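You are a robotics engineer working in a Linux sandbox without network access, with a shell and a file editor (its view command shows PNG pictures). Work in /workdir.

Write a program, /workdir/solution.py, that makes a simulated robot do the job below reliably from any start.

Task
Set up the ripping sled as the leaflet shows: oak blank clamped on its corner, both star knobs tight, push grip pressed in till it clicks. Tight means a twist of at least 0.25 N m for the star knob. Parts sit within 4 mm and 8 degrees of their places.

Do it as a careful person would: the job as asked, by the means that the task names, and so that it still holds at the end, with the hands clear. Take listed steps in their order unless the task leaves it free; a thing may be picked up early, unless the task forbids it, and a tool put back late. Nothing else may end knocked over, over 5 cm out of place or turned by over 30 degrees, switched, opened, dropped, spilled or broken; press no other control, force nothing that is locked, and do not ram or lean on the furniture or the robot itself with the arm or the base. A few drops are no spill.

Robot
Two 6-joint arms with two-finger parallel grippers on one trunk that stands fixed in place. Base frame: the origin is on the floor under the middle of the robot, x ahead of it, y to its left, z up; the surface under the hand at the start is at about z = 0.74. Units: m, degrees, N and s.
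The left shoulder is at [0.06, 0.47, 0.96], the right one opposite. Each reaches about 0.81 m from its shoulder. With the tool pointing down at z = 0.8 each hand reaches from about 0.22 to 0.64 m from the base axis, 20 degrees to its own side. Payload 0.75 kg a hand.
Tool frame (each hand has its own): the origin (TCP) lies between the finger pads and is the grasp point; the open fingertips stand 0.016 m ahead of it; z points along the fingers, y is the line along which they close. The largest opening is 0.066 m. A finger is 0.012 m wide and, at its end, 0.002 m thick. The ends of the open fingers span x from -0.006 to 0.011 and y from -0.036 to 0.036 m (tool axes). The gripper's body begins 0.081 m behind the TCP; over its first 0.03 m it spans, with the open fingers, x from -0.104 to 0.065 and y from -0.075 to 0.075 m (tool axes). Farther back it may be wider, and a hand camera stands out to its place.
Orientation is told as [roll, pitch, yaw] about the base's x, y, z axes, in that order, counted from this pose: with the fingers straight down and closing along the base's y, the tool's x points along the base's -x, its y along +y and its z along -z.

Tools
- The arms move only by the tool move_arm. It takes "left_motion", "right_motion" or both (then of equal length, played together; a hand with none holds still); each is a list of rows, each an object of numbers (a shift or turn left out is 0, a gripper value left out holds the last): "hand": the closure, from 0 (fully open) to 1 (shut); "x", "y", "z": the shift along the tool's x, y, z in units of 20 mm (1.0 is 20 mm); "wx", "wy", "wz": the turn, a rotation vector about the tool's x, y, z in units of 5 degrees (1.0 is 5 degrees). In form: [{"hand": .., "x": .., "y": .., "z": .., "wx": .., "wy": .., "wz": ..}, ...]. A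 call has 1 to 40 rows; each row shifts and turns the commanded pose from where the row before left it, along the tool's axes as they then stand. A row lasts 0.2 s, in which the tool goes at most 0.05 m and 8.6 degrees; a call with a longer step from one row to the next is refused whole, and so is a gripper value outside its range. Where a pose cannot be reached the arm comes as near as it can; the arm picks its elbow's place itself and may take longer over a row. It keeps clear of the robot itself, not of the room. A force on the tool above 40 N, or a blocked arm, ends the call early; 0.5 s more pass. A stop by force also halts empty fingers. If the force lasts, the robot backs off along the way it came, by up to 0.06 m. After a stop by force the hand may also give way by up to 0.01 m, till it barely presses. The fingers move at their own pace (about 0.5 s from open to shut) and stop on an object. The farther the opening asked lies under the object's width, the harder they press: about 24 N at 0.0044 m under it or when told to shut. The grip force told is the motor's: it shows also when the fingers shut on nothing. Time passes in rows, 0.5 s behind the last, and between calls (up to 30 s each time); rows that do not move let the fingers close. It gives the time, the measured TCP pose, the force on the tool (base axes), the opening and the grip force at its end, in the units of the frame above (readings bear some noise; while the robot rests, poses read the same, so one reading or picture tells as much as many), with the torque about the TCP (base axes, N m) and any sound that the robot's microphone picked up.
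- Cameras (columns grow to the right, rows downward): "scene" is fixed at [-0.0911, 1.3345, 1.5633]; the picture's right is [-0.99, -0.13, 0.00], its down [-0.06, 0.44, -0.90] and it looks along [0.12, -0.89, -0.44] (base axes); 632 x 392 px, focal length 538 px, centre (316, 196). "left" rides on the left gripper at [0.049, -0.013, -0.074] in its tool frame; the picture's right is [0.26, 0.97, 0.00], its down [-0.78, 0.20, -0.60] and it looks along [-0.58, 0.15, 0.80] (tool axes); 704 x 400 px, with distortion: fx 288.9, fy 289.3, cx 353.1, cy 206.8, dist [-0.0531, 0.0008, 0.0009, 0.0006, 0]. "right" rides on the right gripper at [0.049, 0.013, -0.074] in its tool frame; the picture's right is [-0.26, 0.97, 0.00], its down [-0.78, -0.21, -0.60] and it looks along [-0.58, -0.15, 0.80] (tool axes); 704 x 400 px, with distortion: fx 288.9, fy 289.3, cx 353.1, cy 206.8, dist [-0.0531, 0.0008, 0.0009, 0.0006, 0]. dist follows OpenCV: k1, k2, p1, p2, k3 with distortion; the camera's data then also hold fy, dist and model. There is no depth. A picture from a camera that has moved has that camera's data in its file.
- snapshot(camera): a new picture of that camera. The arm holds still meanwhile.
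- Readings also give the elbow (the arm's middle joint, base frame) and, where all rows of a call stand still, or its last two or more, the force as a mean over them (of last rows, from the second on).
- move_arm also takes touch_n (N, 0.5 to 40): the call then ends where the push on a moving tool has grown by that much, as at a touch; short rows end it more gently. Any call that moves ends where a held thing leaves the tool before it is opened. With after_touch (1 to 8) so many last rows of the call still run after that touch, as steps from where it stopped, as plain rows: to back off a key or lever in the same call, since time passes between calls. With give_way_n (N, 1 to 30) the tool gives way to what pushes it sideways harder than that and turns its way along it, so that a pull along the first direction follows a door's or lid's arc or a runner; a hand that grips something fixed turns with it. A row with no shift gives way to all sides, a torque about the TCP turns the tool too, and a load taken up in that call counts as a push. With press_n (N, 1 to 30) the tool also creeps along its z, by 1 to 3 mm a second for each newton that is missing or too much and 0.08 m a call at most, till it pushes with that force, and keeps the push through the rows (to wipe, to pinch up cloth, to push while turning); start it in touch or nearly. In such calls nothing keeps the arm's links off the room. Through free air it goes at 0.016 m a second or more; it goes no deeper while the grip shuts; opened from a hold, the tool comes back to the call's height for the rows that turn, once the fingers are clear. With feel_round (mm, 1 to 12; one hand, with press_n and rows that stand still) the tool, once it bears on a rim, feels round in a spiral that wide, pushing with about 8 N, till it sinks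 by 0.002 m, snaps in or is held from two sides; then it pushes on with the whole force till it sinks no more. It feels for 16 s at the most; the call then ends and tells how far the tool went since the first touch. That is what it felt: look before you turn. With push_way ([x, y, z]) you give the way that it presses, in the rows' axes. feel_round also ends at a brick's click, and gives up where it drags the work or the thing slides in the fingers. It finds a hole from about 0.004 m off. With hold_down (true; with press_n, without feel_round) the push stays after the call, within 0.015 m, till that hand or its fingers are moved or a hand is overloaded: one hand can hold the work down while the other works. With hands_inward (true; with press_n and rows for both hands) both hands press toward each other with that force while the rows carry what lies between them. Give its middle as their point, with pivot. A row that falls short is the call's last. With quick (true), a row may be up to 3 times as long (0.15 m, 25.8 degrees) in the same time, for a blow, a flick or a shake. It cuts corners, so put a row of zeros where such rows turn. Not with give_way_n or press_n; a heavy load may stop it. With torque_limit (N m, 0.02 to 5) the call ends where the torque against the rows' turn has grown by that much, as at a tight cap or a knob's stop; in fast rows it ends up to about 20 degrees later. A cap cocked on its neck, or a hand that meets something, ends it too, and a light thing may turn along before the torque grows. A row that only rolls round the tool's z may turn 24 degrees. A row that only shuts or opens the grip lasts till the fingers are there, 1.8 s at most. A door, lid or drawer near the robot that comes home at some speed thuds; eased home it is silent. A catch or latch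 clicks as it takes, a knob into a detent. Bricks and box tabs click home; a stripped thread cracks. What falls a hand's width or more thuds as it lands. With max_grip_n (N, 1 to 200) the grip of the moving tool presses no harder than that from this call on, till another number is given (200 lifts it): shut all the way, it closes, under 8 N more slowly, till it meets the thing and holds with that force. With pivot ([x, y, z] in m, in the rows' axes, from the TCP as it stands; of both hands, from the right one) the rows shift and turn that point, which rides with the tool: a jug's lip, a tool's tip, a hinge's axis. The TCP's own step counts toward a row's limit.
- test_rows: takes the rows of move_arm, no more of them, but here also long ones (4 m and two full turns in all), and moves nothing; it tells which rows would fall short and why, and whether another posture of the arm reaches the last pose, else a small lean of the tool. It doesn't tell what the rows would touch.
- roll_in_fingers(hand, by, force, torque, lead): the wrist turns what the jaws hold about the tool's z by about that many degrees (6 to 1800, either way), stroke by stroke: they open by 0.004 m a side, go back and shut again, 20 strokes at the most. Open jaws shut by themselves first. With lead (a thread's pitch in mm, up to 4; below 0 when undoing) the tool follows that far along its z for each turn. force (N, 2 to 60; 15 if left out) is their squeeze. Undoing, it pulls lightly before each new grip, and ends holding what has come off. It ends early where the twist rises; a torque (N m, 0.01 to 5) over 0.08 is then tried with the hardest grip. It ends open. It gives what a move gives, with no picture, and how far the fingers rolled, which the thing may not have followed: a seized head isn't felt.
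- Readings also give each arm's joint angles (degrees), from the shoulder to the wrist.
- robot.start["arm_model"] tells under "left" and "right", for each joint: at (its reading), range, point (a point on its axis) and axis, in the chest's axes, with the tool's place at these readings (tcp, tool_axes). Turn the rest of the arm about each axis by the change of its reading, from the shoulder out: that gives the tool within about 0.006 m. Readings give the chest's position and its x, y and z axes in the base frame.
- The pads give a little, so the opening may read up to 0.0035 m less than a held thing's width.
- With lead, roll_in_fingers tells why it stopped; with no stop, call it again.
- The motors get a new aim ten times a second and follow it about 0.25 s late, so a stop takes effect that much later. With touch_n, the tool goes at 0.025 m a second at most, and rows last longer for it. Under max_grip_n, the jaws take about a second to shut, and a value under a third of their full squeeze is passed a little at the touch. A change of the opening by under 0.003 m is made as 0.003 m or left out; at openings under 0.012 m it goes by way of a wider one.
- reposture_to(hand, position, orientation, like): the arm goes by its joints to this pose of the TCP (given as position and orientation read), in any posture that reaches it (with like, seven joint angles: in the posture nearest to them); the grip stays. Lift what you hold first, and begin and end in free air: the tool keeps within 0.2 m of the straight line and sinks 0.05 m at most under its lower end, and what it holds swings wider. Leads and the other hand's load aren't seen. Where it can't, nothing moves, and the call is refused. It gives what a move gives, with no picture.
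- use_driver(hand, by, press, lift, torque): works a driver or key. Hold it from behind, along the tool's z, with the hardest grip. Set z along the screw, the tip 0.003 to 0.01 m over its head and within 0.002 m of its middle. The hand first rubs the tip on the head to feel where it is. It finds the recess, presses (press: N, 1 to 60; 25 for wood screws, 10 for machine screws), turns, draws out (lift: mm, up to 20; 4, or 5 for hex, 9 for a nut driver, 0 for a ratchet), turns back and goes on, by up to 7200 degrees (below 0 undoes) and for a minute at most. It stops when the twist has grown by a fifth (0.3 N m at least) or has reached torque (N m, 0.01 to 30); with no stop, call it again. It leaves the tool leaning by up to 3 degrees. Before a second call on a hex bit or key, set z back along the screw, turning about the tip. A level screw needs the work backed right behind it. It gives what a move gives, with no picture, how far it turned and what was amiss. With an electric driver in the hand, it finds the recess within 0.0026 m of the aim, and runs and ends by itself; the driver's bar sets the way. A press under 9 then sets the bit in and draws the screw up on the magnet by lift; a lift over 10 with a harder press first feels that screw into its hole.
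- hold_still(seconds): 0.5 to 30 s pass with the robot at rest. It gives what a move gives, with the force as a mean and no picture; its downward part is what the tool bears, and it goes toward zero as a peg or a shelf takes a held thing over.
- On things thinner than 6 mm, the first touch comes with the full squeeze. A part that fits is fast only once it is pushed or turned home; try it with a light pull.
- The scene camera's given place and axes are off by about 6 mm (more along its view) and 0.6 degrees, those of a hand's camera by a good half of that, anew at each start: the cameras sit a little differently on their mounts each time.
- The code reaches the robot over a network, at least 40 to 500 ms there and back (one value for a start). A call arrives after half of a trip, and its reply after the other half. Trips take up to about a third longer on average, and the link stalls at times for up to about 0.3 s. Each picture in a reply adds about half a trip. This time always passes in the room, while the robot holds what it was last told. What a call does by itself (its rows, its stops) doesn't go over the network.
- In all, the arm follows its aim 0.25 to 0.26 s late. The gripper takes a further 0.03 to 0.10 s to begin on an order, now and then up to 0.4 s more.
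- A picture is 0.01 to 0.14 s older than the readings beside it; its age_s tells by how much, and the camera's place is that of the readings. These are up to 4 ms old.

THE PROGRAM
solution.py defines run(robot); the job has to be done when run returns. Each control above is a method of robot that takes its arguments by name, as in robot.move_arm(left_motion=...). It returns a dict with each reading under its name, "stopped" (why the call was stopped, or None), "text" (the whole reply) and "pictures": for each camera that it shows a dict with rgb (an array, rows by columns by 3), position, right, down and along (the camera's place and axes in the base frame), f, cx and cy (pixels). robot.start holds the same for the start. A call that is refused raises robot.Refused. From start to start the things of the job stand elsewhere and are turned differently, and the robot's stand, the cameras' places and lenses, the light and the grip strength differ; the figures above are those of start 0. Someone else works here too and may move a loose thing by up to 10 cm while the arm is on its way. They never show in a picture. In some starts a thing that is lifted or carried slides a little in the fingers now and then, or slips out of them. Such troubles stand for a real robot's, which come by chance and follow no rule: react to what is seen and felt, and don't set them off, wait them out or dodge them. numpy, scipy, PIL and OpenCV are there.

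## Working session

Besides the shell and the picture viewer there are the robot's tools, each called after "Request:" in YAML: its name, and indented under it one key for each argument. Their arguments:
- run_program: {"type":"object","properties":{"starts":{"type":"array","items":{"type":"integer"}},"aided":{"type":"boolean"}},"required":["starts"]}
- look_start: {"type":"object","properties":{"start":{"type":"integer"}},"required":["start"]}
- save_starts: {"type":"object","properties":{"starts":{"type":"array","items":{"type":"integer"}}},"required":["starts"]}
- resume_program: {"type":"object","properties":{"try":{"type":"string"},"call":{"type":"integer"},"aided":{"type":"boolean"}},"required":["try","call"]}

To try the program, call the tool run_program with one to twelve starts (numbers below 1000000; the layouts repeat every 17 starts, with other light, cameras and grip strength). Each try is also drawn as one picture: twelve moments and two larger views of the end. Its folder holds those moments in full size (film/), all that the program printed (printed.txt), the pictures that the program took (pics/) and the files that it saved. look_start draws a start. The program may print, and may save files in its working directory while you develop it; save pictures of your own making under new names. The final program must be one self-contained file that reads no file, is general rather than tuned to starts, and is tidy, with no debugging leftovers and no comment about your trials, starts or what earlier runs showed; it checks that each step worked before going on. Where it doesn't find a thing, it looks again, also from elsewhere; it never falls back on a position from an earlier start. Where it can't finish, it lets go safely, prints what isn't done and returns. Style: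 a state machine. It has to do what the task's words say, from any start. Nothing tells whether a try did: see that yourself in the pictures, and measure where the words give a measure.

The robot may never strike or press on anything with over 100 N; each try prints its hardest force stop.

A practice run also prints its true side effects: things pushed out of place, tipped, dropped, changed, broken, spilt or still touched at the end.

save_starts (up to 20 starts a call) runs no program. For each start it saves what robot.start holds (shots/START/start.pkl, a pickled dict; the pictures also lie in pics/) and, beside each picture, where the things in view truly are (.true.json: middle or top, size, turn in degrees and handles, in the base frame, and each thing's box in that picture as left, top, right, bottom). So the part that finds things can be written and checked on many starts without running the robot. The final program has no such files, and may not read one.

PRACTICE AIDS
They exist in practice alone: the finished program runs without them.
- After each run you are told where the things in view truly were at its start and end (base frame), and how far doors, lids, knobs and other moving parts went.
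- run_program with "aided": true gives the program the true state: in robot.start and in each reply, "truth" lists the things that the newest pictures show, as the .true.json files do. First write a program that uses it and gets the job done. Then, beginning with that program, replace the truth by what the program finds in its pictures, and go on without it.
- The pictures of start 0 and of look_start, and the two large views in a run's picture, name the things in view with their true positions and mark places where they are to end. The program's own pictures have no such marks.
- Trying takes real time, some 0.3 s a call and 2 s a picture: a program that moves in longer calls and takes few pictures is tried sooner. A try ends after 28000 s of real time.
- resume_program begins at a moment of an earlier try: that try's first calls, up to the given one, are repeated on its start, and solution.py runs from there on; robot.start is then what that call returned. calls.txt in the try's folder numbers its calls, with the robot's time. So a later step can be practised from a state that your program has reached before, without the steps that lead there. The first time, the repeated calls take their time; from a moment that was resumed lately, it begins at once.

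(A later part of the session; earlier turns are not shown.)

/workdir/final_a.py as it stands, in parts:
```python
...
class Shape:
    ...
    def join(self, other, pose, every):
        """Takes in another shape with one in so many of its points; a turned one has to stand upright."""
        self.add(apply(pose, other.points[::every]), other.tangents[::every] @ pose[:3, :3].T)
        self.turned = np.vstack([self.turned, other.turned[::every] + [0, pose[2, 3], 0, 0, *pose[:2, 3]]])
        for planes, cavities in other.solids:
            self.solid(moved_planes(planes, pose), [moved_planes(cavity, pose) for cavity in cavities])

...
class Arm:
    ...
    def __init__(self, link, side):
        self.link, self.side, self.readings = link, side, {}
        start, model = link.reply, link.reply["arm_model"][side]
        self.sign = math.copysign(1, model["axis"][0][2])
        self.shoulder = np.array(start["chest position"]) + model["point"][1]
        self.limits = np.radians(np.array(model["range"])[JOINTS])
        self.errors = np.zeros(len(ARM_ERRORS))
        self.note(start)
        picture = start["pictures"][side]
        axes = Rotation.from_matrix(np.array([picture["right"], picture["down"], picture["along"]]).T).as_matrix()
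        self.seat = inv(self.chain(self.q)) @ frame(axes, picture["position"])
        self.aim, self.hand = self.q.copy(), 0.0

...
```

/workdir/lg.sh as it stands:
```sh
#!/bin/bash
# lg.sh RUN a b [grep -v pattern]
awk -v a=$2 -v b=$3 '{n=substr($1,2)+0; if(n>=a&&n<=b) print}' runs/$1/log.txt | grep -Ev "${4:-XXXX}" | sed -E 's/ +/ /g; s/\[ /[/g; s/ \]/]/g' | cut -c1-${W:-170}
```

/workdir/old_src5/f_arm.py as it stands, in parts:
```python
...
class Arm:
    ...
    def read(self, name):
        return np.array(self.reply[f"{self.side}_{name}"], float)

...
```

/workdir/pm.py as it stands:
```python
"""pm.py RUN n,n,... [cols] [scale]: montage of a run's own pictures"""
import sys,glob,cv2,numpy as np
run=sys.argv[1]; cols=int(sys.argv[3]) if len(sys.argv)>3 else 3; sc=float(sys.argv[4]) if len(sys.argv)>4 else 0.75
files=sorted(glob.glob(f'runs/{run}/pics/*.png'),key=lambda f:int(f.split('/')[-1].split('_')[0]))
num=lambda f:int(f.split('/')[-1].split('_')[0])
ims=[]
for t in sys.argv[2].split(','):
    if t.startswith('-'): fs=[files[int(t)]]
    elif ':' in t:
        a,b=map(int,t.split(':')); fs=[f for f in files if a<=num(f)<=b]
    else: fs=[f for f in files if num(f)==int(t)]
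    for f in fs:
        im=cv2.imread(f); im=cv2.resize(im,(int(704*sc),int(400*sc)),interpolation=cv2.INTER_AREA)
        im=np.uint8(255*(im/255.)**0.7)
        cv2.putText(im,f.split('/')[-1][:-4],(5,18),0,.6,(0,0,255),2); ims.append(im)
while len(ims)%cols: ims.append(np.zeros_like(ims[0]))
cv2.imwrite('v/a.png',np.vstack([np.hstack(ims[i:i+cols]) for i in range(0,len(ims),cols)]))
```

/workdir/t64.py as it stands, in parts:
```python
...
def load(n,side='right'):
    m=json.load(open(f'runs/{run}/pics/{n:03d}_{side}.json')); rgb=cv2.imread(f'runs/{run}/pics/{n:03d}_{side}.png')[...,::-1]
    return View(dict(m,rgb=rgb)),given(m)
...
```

View /workdir/runs/046_start182/film.png

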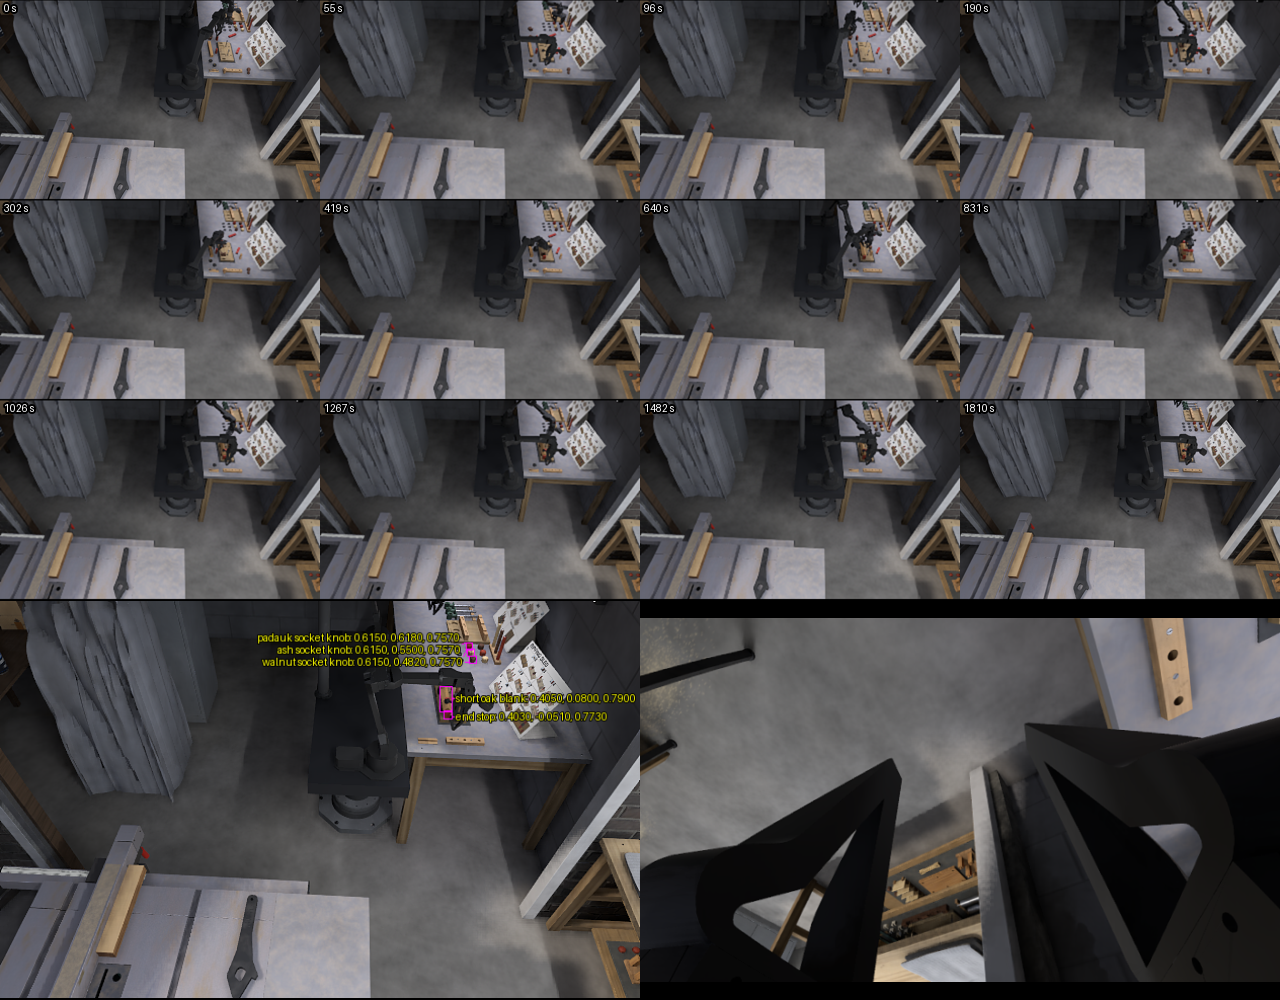

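View /workdir/runs/046_start180/film.png

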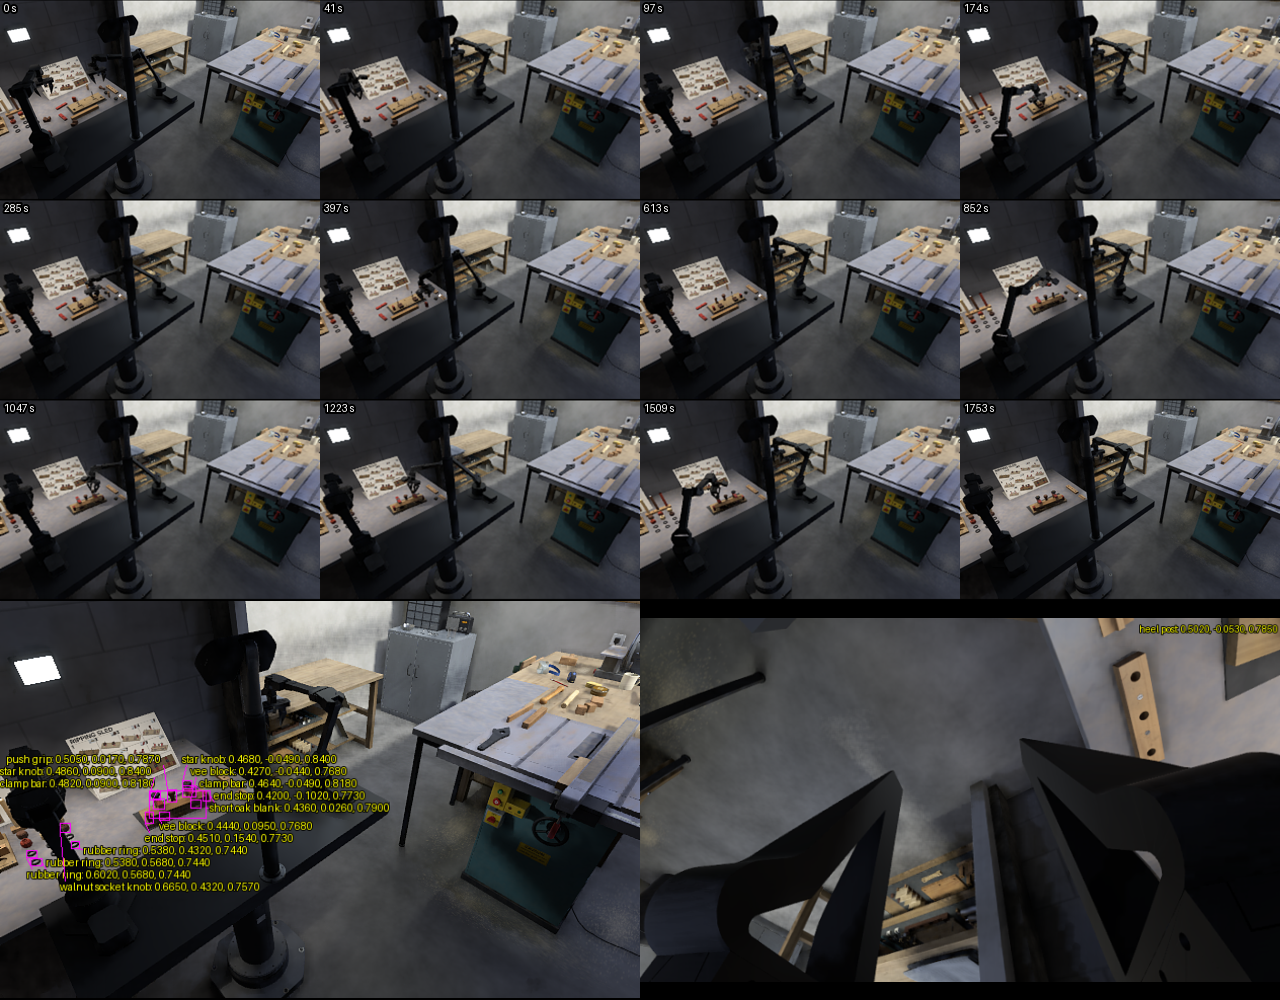

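```bash
cd /workdir && cat > pe.py <<'E'
"""pe.py RUN...: for each run, its highest late pictures"""
import sys,glob,cv2,json,numpy as np
num=lambda f:int(f.split('/')[-1].split('_')[0])
ims=[]
for run in sys.argv[1:]:
    files=sorted(glob.glob(f'runs/{run}/pics/*.png'),key=num)
    z=[json.load(open(f[:-3]+'json'))['position'][2] for f in files]
    late=[f for f,h in zip(files,z) if h>0.96][-3:]
    for f in late:
        im=cv2.imread(f)[:330,60:660]; im=np.uint8(255*(im/255.)**0.7)
        cv2.putText(im,run[-3:]+' '+f.split('/')[-1][:-4],(5,18),0,.6,(0,0,255),2); ims.append(im)
cv2.imwrite('v/a.png',np.vstack([np.hstack(ims[i:i+3]) for i in range(0,len(ims),3)]))
E
./py pe.py 045_start17{1,2,3,4,5,6}; cp v/a.png v/b.png; ./py pe.py 046_start{177,178,179,180,181,182}
```

```text
(no output)
```

View /workdir/v/a.png

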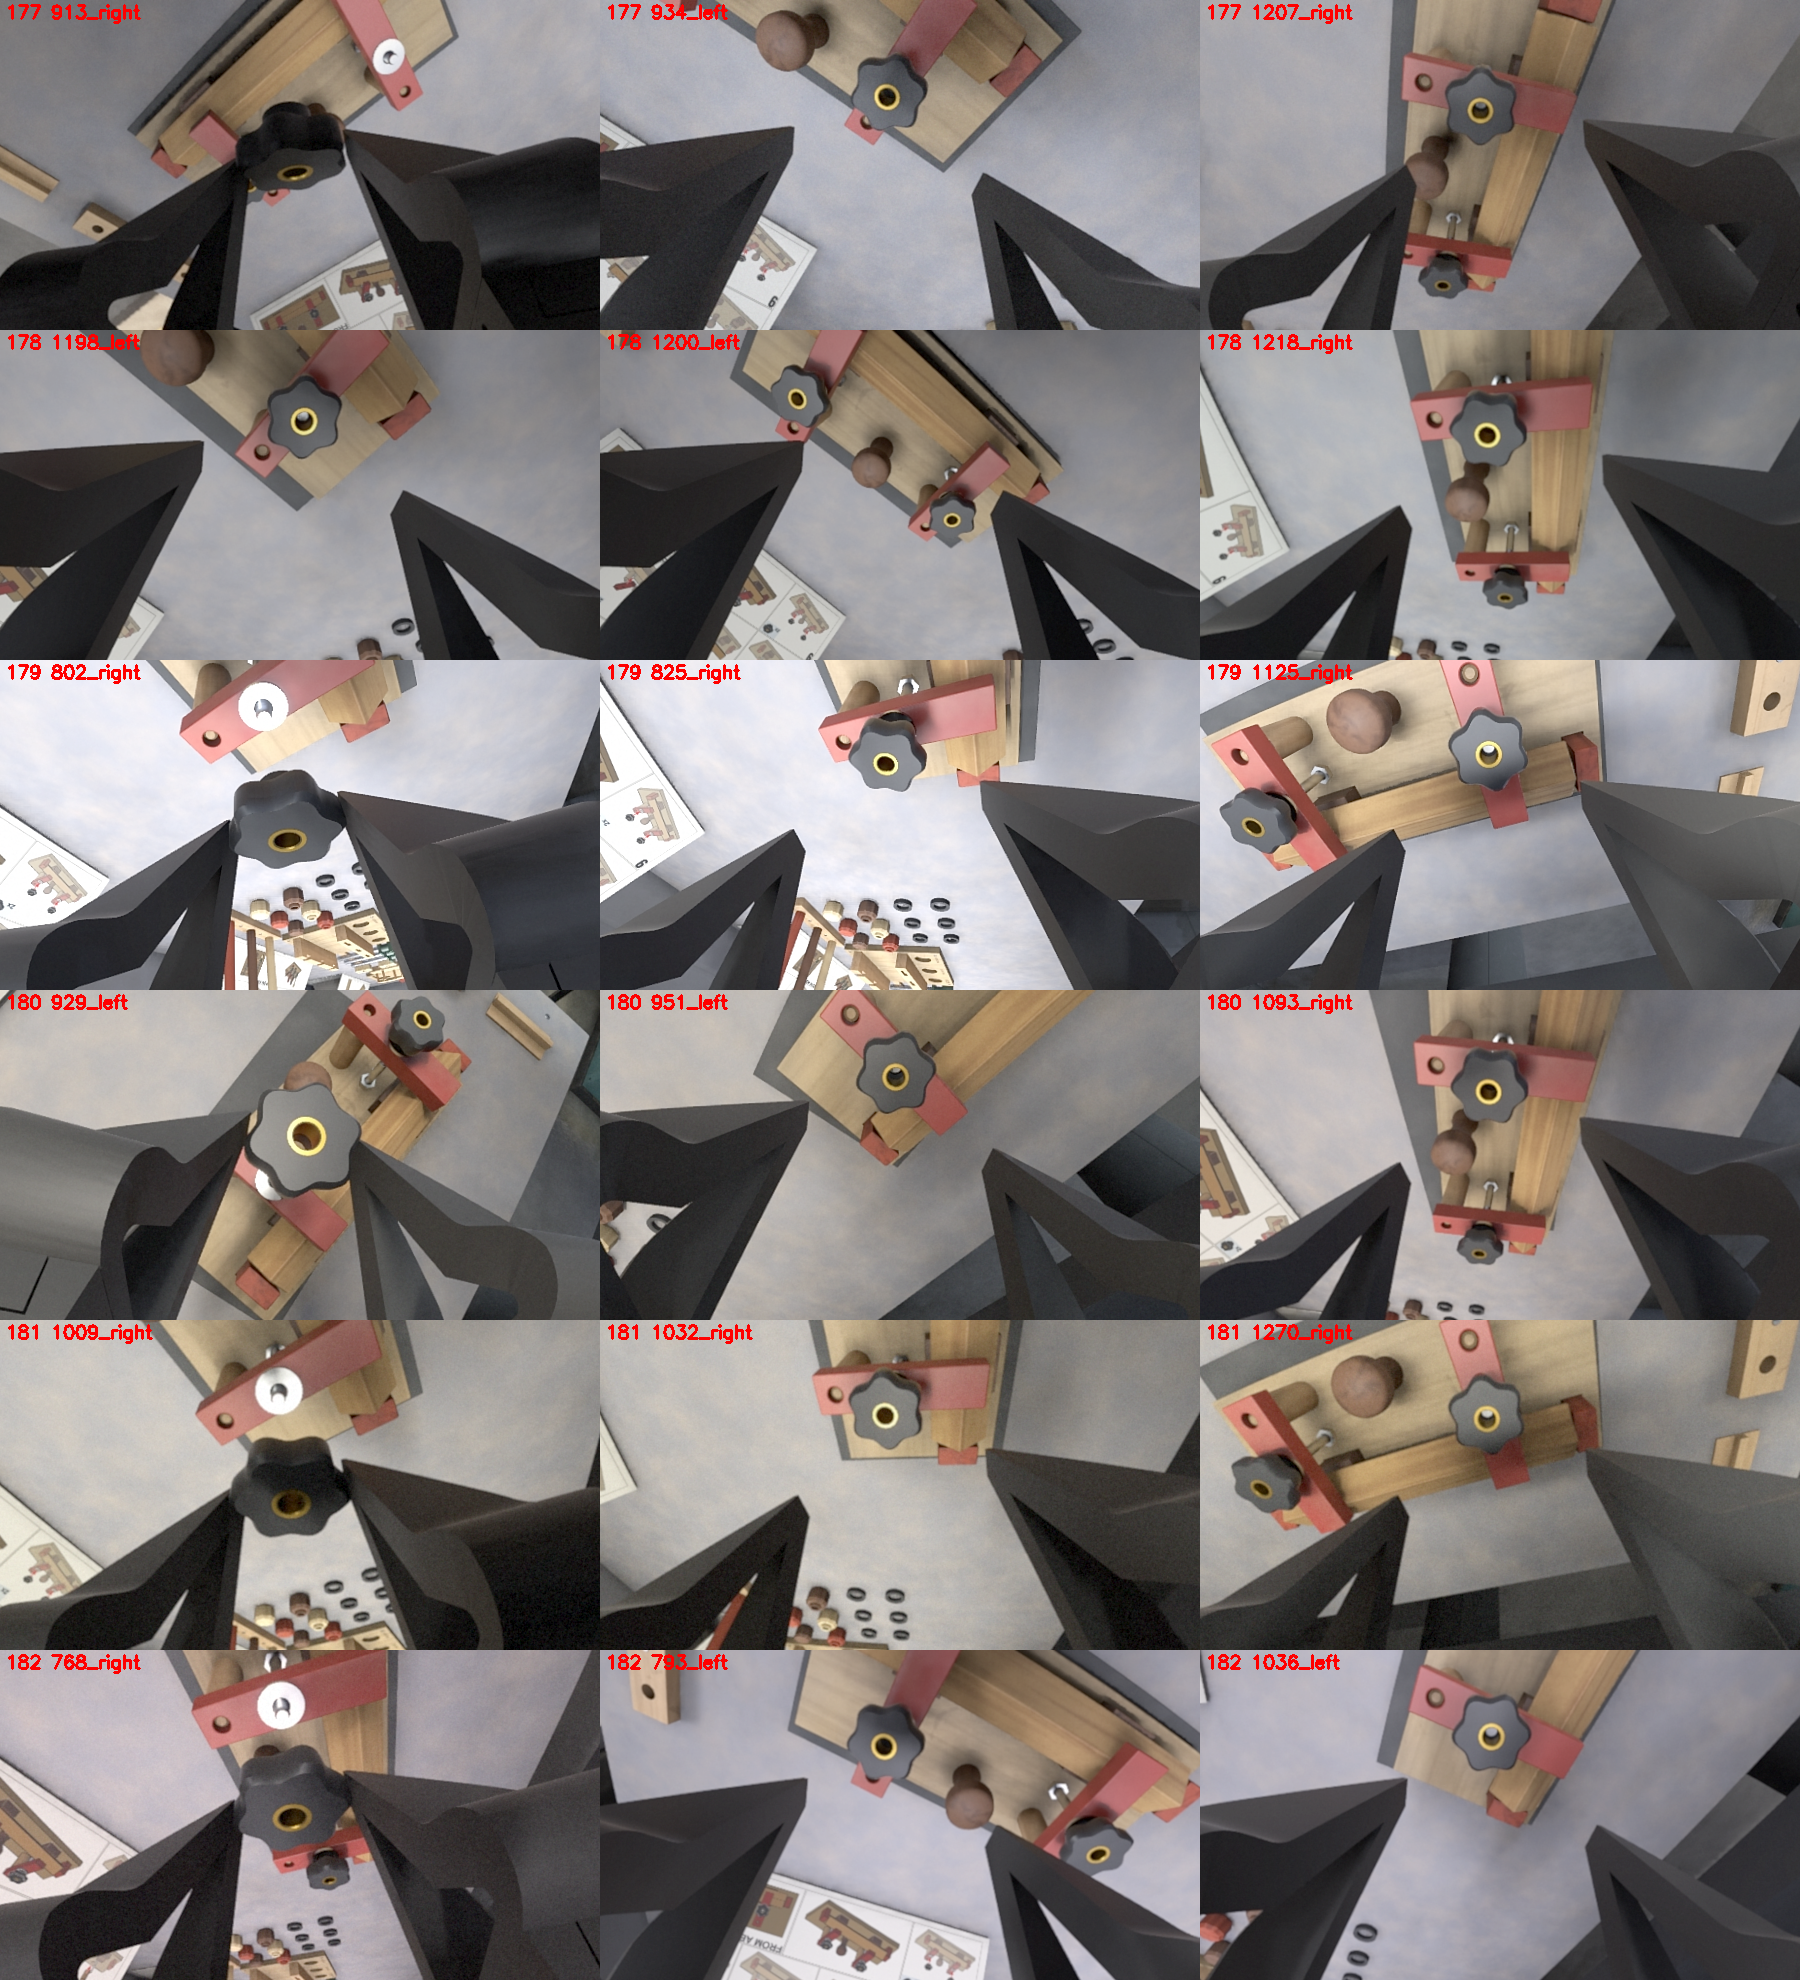

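```bash
cd /workdir && cat > pz.py <<'E'
"""pz.py RUN a b zmin [cols scale]: pictures between a and b taken from above zmin"""
import sys,glob,cv2,json,numpy as np
num=lambda f:int(f.split('/')[-1].split('_')[0])
run,a,b,zm=sys.argv[1],int(sys.argv[2]),int(sys.argv[3]),float(sys.argv[4]); cols=int(sys.argv[5]) if len(sys.argv)>5 else 6; sc=float(sys.argv[6]) if len(sys.argv)>6 else .5
ims=[]
for f in sorted(glob.glob(f'runs/{run}/pics/*.png'),key=num):
    if a<=num(f)<=b and json.load(open(f[:-3]+'json'))['position'][2]>zm:
        im=cv2.imread(f)[:330,60:660]; im=cv2.resize(np.uint8(255*(im/255.)**0.7),None,fx=sc,fy=sc,interpolation=cv2.INTER_AREA)
        cv2.putText(im,f.split('/')[-1][:-4],(5,14),0,.5,(0,0,255),1); ims.append(im)
while len(ims)%cols: ims.append(np.zeros_like(ims[0]))
cv2.imwrite('v/a.png',np.vstack([np.hstack(ims[i:i+cols]) for i in range(0,len(ims),cols)])); print(len(ims))
E
./py pz.py 046_start180 80 930 0.93
```

```text
36
```

View /workdir/v/a.png

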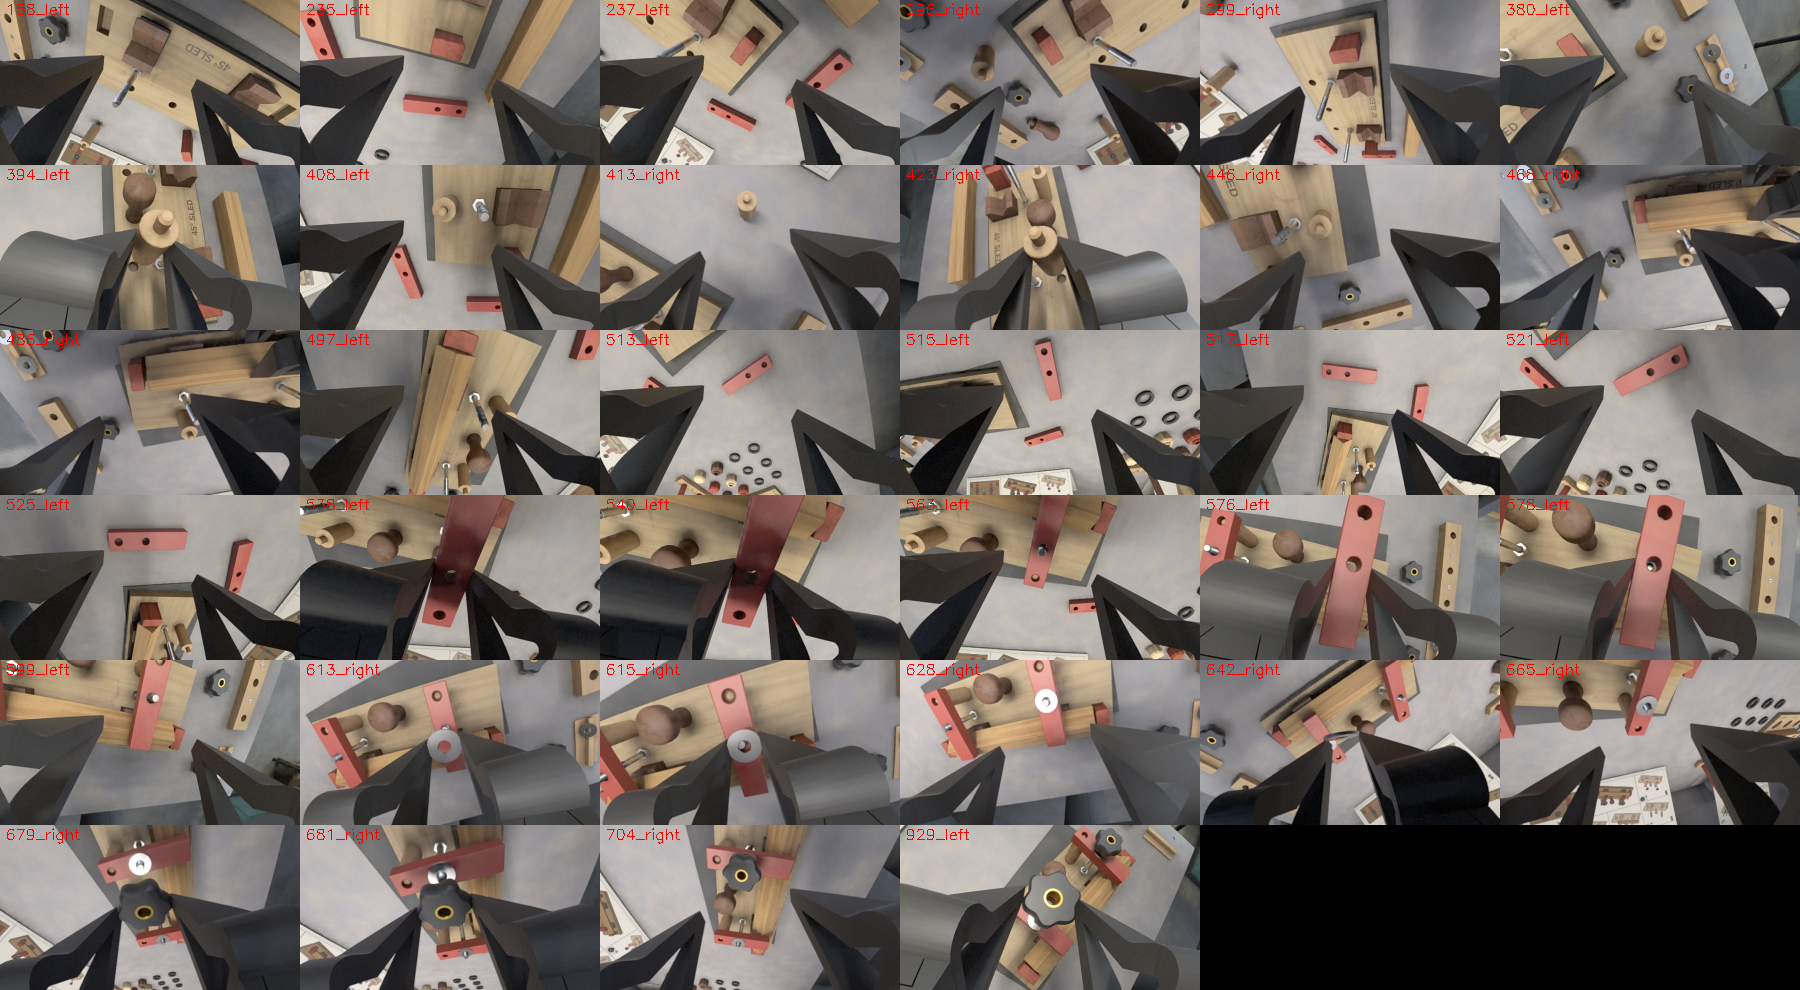

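```bash
cd /workdir && ./py pm.py 046_start180 413:446 3 0.85; sed -n '388,425p' runs/046_start180/calls.txt | tr '\n' ';'; cat t61.py | head -30
```

```text
388 640.3 s move_arm;389 641.3 s move_arm;390 642.3 s move_arm;391 643.3 s move_arm;392 644.3 s move_arm;393 645.5 s move_arm;394 647.0 s move_arm;395 648.4 s move_arm;396 649.6 s move_arm;397 649.7 s snapshot;398 650.8 s reposture_to;399 652.2 s move_arm;400 654.0 s move_arm;401 655.1 s reposture_to;402 657.9 s move_arm;403 658.0 s snapshot;404 663.4 s move_arm;405 664.2 s reposture_to;406 668.0 s move_arm;407 668.1 s snapshot;408 670.7 s move_arm;409 670.8 s snapshot;410 672.9 s move_arm;411 674.5 s move_arm;412 674.6 s snapshot;413 676.5 s move_arm;414 677.7 s move_arm;415 678.7 s move_arm;416 680.1 s move_arm;417 682.0 s move_arm;418 684.6 s move_arm;419 684.7 s snapshot;420 687.1 s move_arm;421 687.2 s snapshot;422 688.5 s reposture_to;423 691.9 s move_arm;424 692.0 s snapshot;425 693.3 s move_arm;import glob,re,collections
import numpy as np
def vec(s): return np.array([float(x) for x in s.split()])
tot=collections.Counter(); 
for f in sorted(glob.glob('runs/0[1-9]*/log.txt')):
    L=open(f).read().split('\n'); kind=None
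    for i,l in enumerate(L):
        m=re.match(r'\[\d+\] PLAN ([a-z ]+?) \[',l)
        if m: kind=m.group(1); plan=l
        if re.search(r'\]    entered',l) and kind:
            tot[kind,'n']+=1
            seg=[]
            for k in L[i+1:i+40]:
                seg.append(k)
                if re.search(r' (IN|NOT IN) \[|threaded|TROUBLE',k): break
            if any('felt' in k for k in seg):
                tot[kind,'felt']+=1
                nxt=[k for k in L[i+len(seg):i+len(seg)+8] if 'SEATED?' in k]
                print(f[5:-8],kind,re.search(r'(left|right) tilt \d+ > \d+ pad \[.*?\]',plan).group(0) if '>' in plan else '',l.split('entered')[1],'|',[k.split('felt')[1] for k in seg if 'felt [' in k],'|',seg[-1].split(']',1)[1].strip()[:60],'|',re.sub(r'\[.*?\]','',nxt[0].split('?')[1]) if nxt and 'NOT' not in seg[-1] else '')
print(tot)
```

View /workdir/v/a.png

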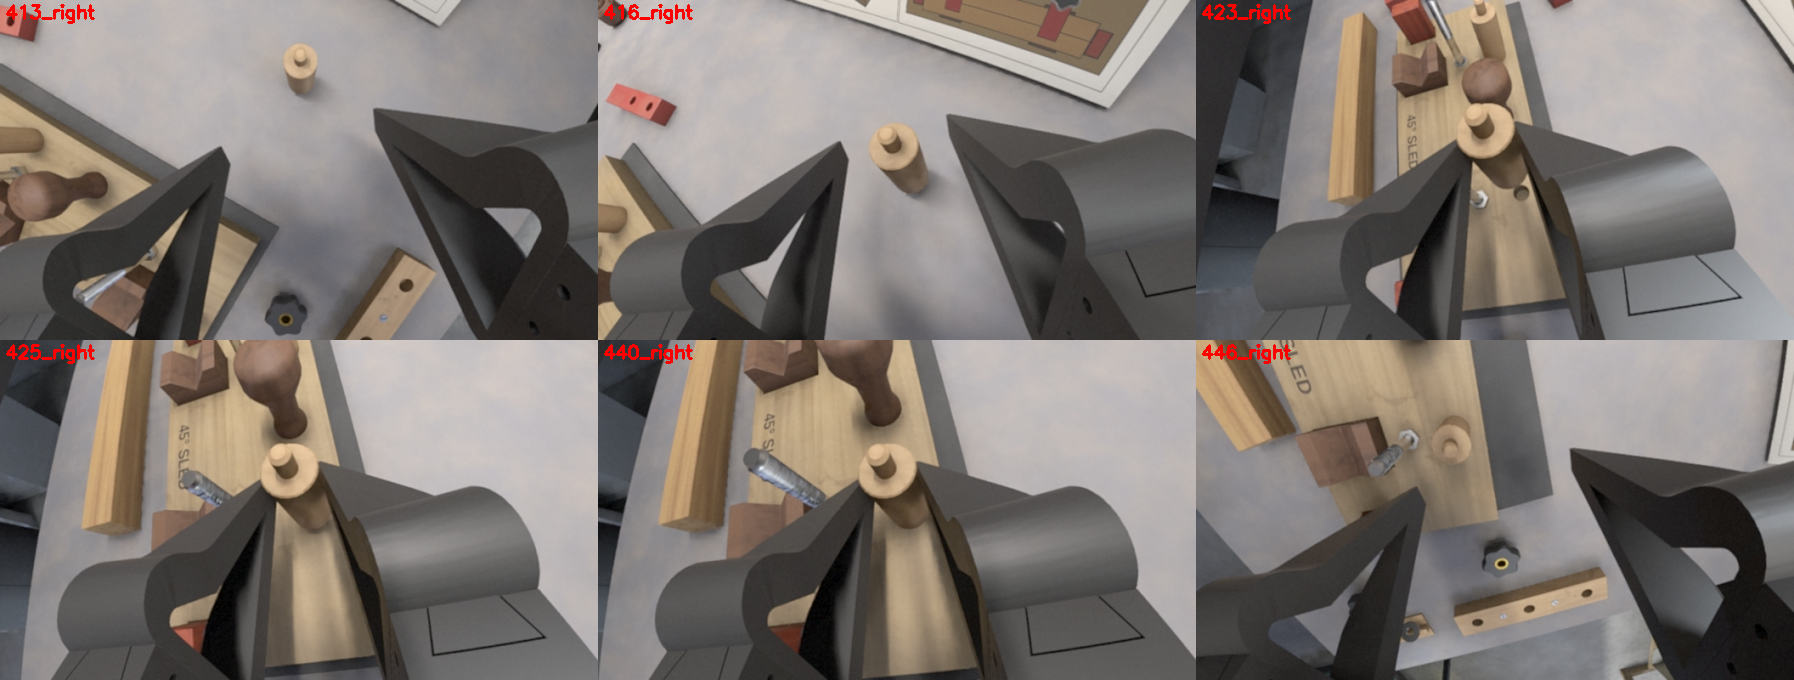

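```bash
cd /workdir && grep -n "#dev" src/j_rig.py src/f_arm.py | cut -c1-260; W=200 ./lg.sh 044_start165 395 420 "orbit" | head -40
```

```text
src/j_rig.py:80:        if max(way[0] for way in ways) < -6 * MM: say("   tight travel", max(way[0] for way in ways) / MM)  #dev
src/j_rig.py:111:        LOG["pics"].append(dict(n=LOG["count"], side=arm.side, q=arm.q, w=arm.width, cam=arm.camera(), seat=arm.seat, tool=arm.pose(), truth=self.link.reply.get("truth"), tag="", items=[], things=[(t.kind.name, t.pose) for t in self.things], j
src/j_rig.py:156:            say("   roamed", match.score, "->", wide.score, wide.count, gap(pose, wide.pose) / U6)  #dev
src/j_rig.py:158:        say("   sled", match.score, match.count, gap(pose, match.pose) / U6)  #dev
src/j_rig.py:167:        shown("fix", (SLED, match.pose))  #dev
src/j_rig.py:204:            say("   askew", match.score, askew.score, gap(prior, askew.pose) / U6)  #dev
src/j_rig.py:206:        say("   locate", kind.name, match.score, match.sureness, match.count, gap(prior, match.pose) / U6)  #dev
src/j_rig.py:212:        shown("locate", (thing.kind, match.pose))  #dev
src/j_rig.py:232:        say("   behold" if match is stayed else "   SLID", kind.name, match.score, match.count, gap(prior @ pad, match.pose @ pad) / U6, [round(m.score, 2) for m in [stayed] + slid])  #dev
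src/j_rig.py:233:        shown("behold", (kind, match.pose))  #dev
src/j_rig.py:251:            say("   witness", match.score, match.count, gap(thing.pose, match.pose) / U6, "z", (match.pose - thing.pose)[:3, 3] / MM)  #dev
src/j_rig.py:252:            shown("witness", (thing.kind, match.pose))  #dev
src/j_rig.py:285:            say("   SEATED?", kind.name, snug.score, snug.count, gap(goal, snug.pose) / U6, "free", free.score, gap(goal, free.pose) / U6)  #dev
src/j_rig.py:286:            shown("seated", (kind, (snug if snug.merit > free.merit - 0.1 else free).pose))  #dev
src/j_rig.py:323:            say("mount", arm.side, score)  #dev
src/j_rig.py:341:        say("errors", [arm.errors[5:11] / DEG for arm in self.arms], "sled", self.sled.pose[:3, 3] / MM)  #dev
src/j_rig.py:384:                say("   suspect", match.sureness, middle / MM, "lying", kind.lying(match.pose))  #dev
src/j_rig.py:400:                say("   recheck", thing.kind.name, match.sureness, match.count)  #dev
src/j_rig.py:415:        say("   examined", match.sureness, match.merit, apply(match.pose, kind.middle) / MM, "lying", kind.lying(match.pose), "up", match.pose[2, :3])  #dev
src/j_rig.py:416:        if sights: shown("examine", (kind, match.pose))  #dev
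src/f_arm.py:17:LOG = dict(calls=[], pics=[], count=0, text=[])  #dev
src/f_arm.py:18:U6 = np.array([MM, MM, MM, DEG, DEG, DEG])  #dev
src/f_arm.py:19:np.set_printoptions(precision=1, suppress=True, linewidth=200)  #dev
src/f_arm.py:20:def say(*words):  #dev
src/f_arm.py:21:    LOG["text"].append(f"[{LOG['count']}] " + " ".join(f"{w:.2f}" if isinstance(w, float) else str(w) for w in words))  #dev
src/f_arm.py:22:def shown(tag, *items):  #dev
src/f_arm.py:23:    LOG["pics"][-1]["tag"] = tag; LOG["pics"][-1]["items"] += [(k.name, p) for k, p in items]  #dev
src/f_arm.py:24:def note_call(arm, tag, options):  #dev
src/f_arm.py:25:    LOG["calls"].append(dict(n=LOG["count"], tag=tag, side=arm.side, aim=arm.aim, q=arm.q, sag=arm.sag(arm.q), pose=arm.pose(), reply={k: v for k, v in arm.link.reply.items() if k not in ("pictures", "text", "truth")}, options=options))  #dev
src/f_arm.py:55:        LOG["count"] += 1; LOG["clock"] = self.reply.get("clock", LOG.get("clock", 0))  #dev
src/f_arm.py:57:        if self.reply.get("heard"): say("   HEARD", self.reply["heard"])  #dev
src/f_arm.py:147:            say("   SYNC REFUSED")  #dev
src/f_arm.py:149:        note_call(self, "sync", {})  #dev
src/f_arm.py:162:            note_call(self, __import__("sys")._getframe(1).f_code.co_name, options)  #dev
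src/f_arm.py:250:        say("   settled", miss(self.q) / U6, _)  #dev
src/f_arm.py:262:        say("   tug", (places[0] - places[2]) / MM, (places[1] - places[2]) / MM)  #dev
src/f_arm.py:279:        say("   felt:", str(self.link.reply["stopped"])[:110])  #dev
[395] lower [-1.5 1.6 13.5] [0.8 0.3 -0.4] [-0.1 0.5 0.2 -0.4 -0.4 0.1]
[396] lower [-2.4 0.4 5.9] [0.4 0.7 -0.3] [-0.2 0.5 -0.2 -0.5 0.1 0.1]
[397] lower [-0.7 0.8 1.6] [0.6 0.6 -0.1] [-0.1 0.6 -0.1 -0.8 -0.4 0.4]
[399] lower [0.2 -0.1 1.3] [0.4 0.2 -0.2] [-0.1 1.1 0.6 1.1 -0.4 -0.2]
[400] behold blank 0.87 191 [-0.5 0.8 2.4 -2.2 -1. 0.1] [0.87, 0.86, 0.74, 0.82]
[403] sled 0.68 332 [0.5 0.1 0.6 -0. 0.1 -0.4]
[403] witness 0.84 120 [-1.4 1.1 0.5 0.5 2. 0.3] z [-1.3 1.1 -0.7]
[403] IN [0.6 0.2 -1.1] [0.2 0. 0.3] enough 6.50
[403] settled [-0.6 -0.2 1.1 0.1 -0. -0.3] 0
[407] CHECK t 627
[412] sled 0.69 248 [0.7 -0. 0.1 -0. 0. -0.2]
[412] SEATED? blank 0.72 441 [-0. 0.5 0. 0.2 0.8 0.4] free 0.72 [-0.1 0.4 -0. 0.1 1.1 0.4]
[412] TICK t 633
[412] DONE blank
[412] CHOOSE t 633
[412] PLAN clamp bar [553.3 371.8 747.1] left tilt 0 > 0 pad [0. 0. 8.5] cost 0.70 to [449. 144.1 810.2]
[412] FETCH t 633
[415] locate clamp bar 0.78 0.71 246 [-0.6 -0.2 -0.8 -0.1 -0.1 0.3]
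[418] locate clamp bar 0.70 0.65 527 [0. 0.1 -0.8 0.2 -0. -0.1]
```

```bash
cd /workdir && cat > t65.py <<'E'
"""sled displacements seen between fixes, with the states in between; tight travels"""
import glob,re,collections,sys
import numpy as np
def vec(s): return np.array([float(x) for x in s.split()])
n=collections.Counter()
for f in sorted(glob.glob('runs/0[2-9]*/log.txt')):
    if int(f[5:8])<int(sys.argv[1]): continue
    L=open(f).read().split('\n'); since=[]; kind=''; go=False
    for l in L:
        m=re.match(r'\[\d+\] PLAN ([a-z ]+?) \[',l)
        if m: kind=m.group(1); go=True
        m=re.match(r'\[(\d+)\] ([A-Z_]+) t',l)
        if m and (not since or since[-1]!=m.group(2)): since.append(m.group(2))
        if 'felt' in l and 'felt' not in since: since.append('felt')
        if 'tight travel' in l: since.append('TT'+l.split('travel')[1].strip()); n['tight']+=1
        m=re.match(r'\[(\d+)\]    sled (\S+) (\d+) \[(.*)\]',l)
        if m and go:
            g=vec(m.group(4))
            if float(m.group(2))>0.56:
                if np.hypot(*g[:2])>5 or abs(g[5])>2.5: print(f[5:-8],m.group(1),kind,g[[0,1,5]],' '.join(since[-8:]))
                since=[]
    n['runs']+=1
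print(n)
E
./py t65.py 25
```

```text
025_start19 560 clamp bar [-3.8 -8.7 -1.2] TROUBLE RECOVER WRITE_OFF CHOOSE SEEK CHOOSE FETCH CARRY
025_start27 504 heel post [-9.8 -0.5 -2.7] CHECK
025_start27 1095 star knob [10.   3.7  0.4] SCREW TIGHTEN SCREW TIGHTEN SCREW TIGHTEN
026_start137 871 star knob [-1.3  5.   1. ] SCREW TIGHTEN TICK CHOOSE FETCH CARRY
026_start137 1107 star knob [-3.2 -4.  -1. ] SCREW TIGHTEN TICK CHOOSE TIGHTEN
029_start143 1086 star knob [11.4 -6.1 -3.8] TIGHTEN
037_start154 324 heel post [11.   9.3  3.3] CARRY
037_start154 941 star knob [-3.5  8.5  1.6] SCREW TIGHTEN SCREW TIGHTEN TICK CHOOSE FETCH CARRY
037_start154 1238 star knob [-1.9 -7.1 -0.5] SCREW TIGHTEN TICK CHOOSE TIGHTEN
037_start157 1169 star knob [-4.7  4.6  1.7] SCREW TIGHTEN SCREW TIGHTEN TICK CHOOSE TIGHTEN
040_start159 639 heel post [-20.    0.4  -5.6] CHECK
040_start159 1177 star knob [-4.4  3.5 -1.1] SCREW
040_start163 375 heel post [-21.4  -1.8  -7.6] CHECK
040_start163 831 star knob [ 0.  -5.2 -1.5] SCREW TIGHTEN SCREW TIGHTEN TICK CHOOSE FETCH CARRY
044_start168 1024 star knob [-5.3  8.   2.3] SCREW TIGHTEN SCREW TIGHTEN TICK CHOOSE TIGHTEN
Counter({'runs': 51, 'tight': 48})
```

```bash
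cd /workdir && cat t55.py; ./py t55.py 040_start163 366 376; W=200 ./lg.sh 040_start163 345 376 "lower" | tail -22; grep -h -B3 "tight travel" runs/04*/log.txt | sed -E 's/ +/ /g' | cut -c1-130 | head -90
```

```text
from off import *
run=sys.argv[1]; a,b=map(int,sys.argv[2:4]); log=load_log(run)
for c in log['calls']:
    if a<=c['n']<=b:
        r=c['reply']; s=c['side']
        print(c['n'],c['tag'],s,'pos',(c['pose'][:3,3]/MM).round(),'tilt',tl(c['pose']),'q',(c['q']/DEG).round(),'slack',((c['aim']-c['q']+c['sag'])/DEG).round(1),'F',np.round(r[s+'_wrist_force'],0),(r.get('stopped') or '')[:60],r.get('heard') or '')
366 follow right pos [535. -52. 810.] tilt 53 q [28. 55. 65. 64. 51. 74.] slack [ 0.4  0.6  0.1  0.5 -0.4 -0.6] F [-3. -1.  3.]  
367 follow right pos [535. -52. 805.] tilt 53 q [28. 56. 65. 64. 51. 74.] slack [ 0.4  0.6  0.   0.7 -0.4 -0.9] F [-3. -2.  2.]  
368 follow right pos [535. -51. 803.] tilt 53 q [28. 56. 65. 65. 51. 74.] slack [ 0.3  0.7  0.   0.6 -0.4 -0.8] F [-4. -3.  5.]  
370 sync right pos [535. -51. 803.] tilt 53 q [28. 56. 65. 64. 51. 74.] slack [-0.  -0.   0.2  0.4 -0.3 -0. ] F [-0. -1.  1.]  
371 grip right pos [535. -51. 803.] tilt 53 q [28. 56. 65. 64. 51. 74.] slack [-0.  -0.   0.1  0.3 -0.1  0. ] F [2. 1. 1.]  
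372 follow right pos [534. -52. 832.] tilt 53 q [28. 53. 65. 62. 52. 78.] slack [ 0.  -1.1  0.2 -0.1  0.1  0.4] F [ 3.  2. -2.]  
373 sync right pos [534. -52. 832.] tilt 53 q [28. 53. 65. 62. 52. 78.] slack [ 0.   0.1 -0.1 -0.   0.1  0.2] F [ 2.  0. -0.]  
374 move right pos [519. -65. 861.] tilt 10 q [ 41.  55.  40.  -1.  76. 127.] slack [ 0.3  0.7 -0.4  0.1  0.   0.3] F [-2. -2.  0.]  
376 move right pos [ 327. -450. 1054.] tilt 1 q [  4. -18. 110.  -1.  88.  18.] slack [ 0.1  0.4  0.2 -0.1  0.  -0. ] F [3. 1. 2.]  
[357] settled [-1. 0. -0.6 0. 0.2 -0.2] 1
[358] grip 20.40 of 22.00 tool moved [-2. 1.5 0.5 0.1 -0.4 0.2]
[359] CARRY t 613
[361] behold heel post 0.82 134 [0.8 0.2 -0.3 0.5 0.2 0.7] [0.82, 0.82, 0.66, 0.66]
[361] sled 0.81 382 [-0. 1.2 1.4 0.1 -0.2 0.]
[361] INSERT t 616
[363] behold heel post 0.78 134 [-0.1 -0.1 -0.3 0. 0.1 0.] [0.78, 0.78, 0.7, 0.7]
[363] sled 0.79 262 [0. -0.4 0.1 -0.1 -0.2 0.]
[364] settled [0.1 0.2 0.9 -0.1 0.3 0.1] 1
[365] entered [-0.9 -0.3 -1.7]
[369] behold heel post 0.77 135 [-0.1 0. 0. -0.1 0. -0.2] [0.77, 0.77, 0.67, 0.77]
[369] sled 0.78 220 [-0. 0.1 -0.1 -0.1 -0.1 0.]
[369] IN [-0.3 0.4 -0.2] [0.1 0.1 0.]
[372] CHECK t 630
[375] roamed 0.18 -> 0.73 265 [-21.4 -1.8 0.2 0. -0. -7.6]
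[375] sled 0.73 265 [-21.4 -1.8 0.2 0. -0. -7.6]
[375] SEATED? heel post 0.69 213 [0.4 0.4 0. -0. -0. -0.] free 0.68 [0.4 0.4 2.5 0.4 -0.1 -0.]
[375] TICK t 634
[375] DONE heel post
[375] CHOOSE t 634
[375] PLAN blank [368.4 103.8 755.8] left tilt 0 > 45 pad [0. 0. 0.] cost 2.16 to [438.8 33.2 791.3]
[375] FETCH t 634
[69] settled [ 0.3 -0.4 0.3 0.1 0.1 -0.2] 1
[70] grip 35.20 of 36.00 tool moved [ 0.6 -0.1 0.6 0. -0.2 -0.2]
[71] CARRY t 158
[71] tight travel -7.48
--
[97] settled [ 0.1 -0.7 0.2 -0.2 0.2 0.3] 1
[98] grip 35.20 of 36.00 tool moved [-0.3 1. 0.2 -0.4 -0.1 0.3]
[99] CARRY t 200
[99] tight travel -8.98
--
[142] settled [-0.2 -0.3 -0. -0.3 -0.3 0.1] 3
[143] grip 35.20 of 36.00 tool moved [-0.1 0. 0.1 0.3 0.3 0.2]
[144] CARRY t 329
[144] tight travel -8.85
--
[69] settled [-0.1 0.1 0.2 -0.4 -0.2 0. ] 1
[70] grip 35.10 of 36.00 tool moved [ 0.9 0.7 -0.8 0.5 0.1 0.1]
[71] CARRY t 169
[71] tight travel -7.77
--
[112] settled [ 0.1 -0.7 0.2 -0.2 -0.1 0. ] 0
[113] grip 35.20 of 36.00 tool moved [ 1.1 0.8 1.1 0.1 0.2 -0.1]
[114] CARRY t 223
[114] tight travel -7.97
--
[69] settled [ 0.6 -0.4 1.1 0.1 -0. -0.3] 1
[70] grip 35.30 of 36.00 tool moved [ 0.7 1.2 1.5 -0.1 0.4 -0. ]
[71] CARRY t 152
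[71] tight travel -6.17
--
[128] settled [ 0.9 0.1 0.9 0.3 -0.2 -0.1] 2
[129] grip 34.80 of 36.00 tool moved [ 0.9 1.1 0.7 -0.2 0.6 0.2]
[130] CARRY t 246
[130] tight travel -7.30
--
[69] settled [ 0.2 0.1 0.4 0.1 -0. -0.1] 2
[70] grip 35.00 of 36.00 tool moved [-0.1 0.1 -0.1 0. 0.1 -0.1]
[71] CARRY t 157
[71] tight travel -6.01
--
[96] settled [-0.3 0.5 0.6 0.1 0.1 0.1] 1
[97] grip 34.70 of 36.00 tool moved [ 0.5 0.3 0.8 -0.2 0. -0.2]
[98] CARRY t 203
[98] tight travel -7.49
--
[68] settled [-0.4 0. -0.2 0. 0.1 -0.2] 0
[69] grip 35.40 of 36.00 tool moved [ 0.5 -0. 0.5 0. 0.1 -0.2]
[70] CARRY t 149
[70] tight travel -8.28
--
[100] settled [ 0.3 0.4 0.8 0. -0. -0.1] 1
[101] grip 35.40 of 36.00 tool moved [-0.3 -0.5 0.7 0. -0. 0. ]
[102] CARRY t 190
[102] tight travel -7.54
--
[92] settled [0.3 0.9 0.8 0. 0.3 0.1] 1
[93] grip 35.20 of 36.00 tool moved [-0.5 1.1 1.5 -0.2 0.4 -0.1]
[94] CARRY t 202
[94] tight travel -7.63
--
[68] settled [ 0.8 -0.2 0.5 0. -0. -0.2] 0
[69] grip 35.20 of 36.00 tool moved [ 0.9 0.6 1. -0.1 0. -0.1]
[70] CARRY t 156
[70] tight travel -6.80
--
[98] settled [-0.8 0.5 -1.3 0.4 0. -0. ] 0
[99] grip 34.80 of 36.00 tool moved [ 0.1 -0.4 -0.5 -0.1 0.2 0.1]
[100] CARRY t 196
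[100] tight travel -8.34
--
[73] settled [ 0.5 -0.5 -0.6 -0.5 -0.5 0. ] 5
[74] grip 35.20 of 36.00 tool moved [-0.8 2.6 -2.6 -0.1 0.1 0. ]
[75] CARRY t 154
[75] tight travel -9.20
--
[68] settled [ 0.8 -0.5 -0.5 -0.1 -0.3 -0.2] 0
[69] grip 35.20 of 36.00 tool moved [-0.5 -0.2 -0. 0.2 -0.2 -0.3]
[70] CARRY t 162
[70] tight travel -7.06
```

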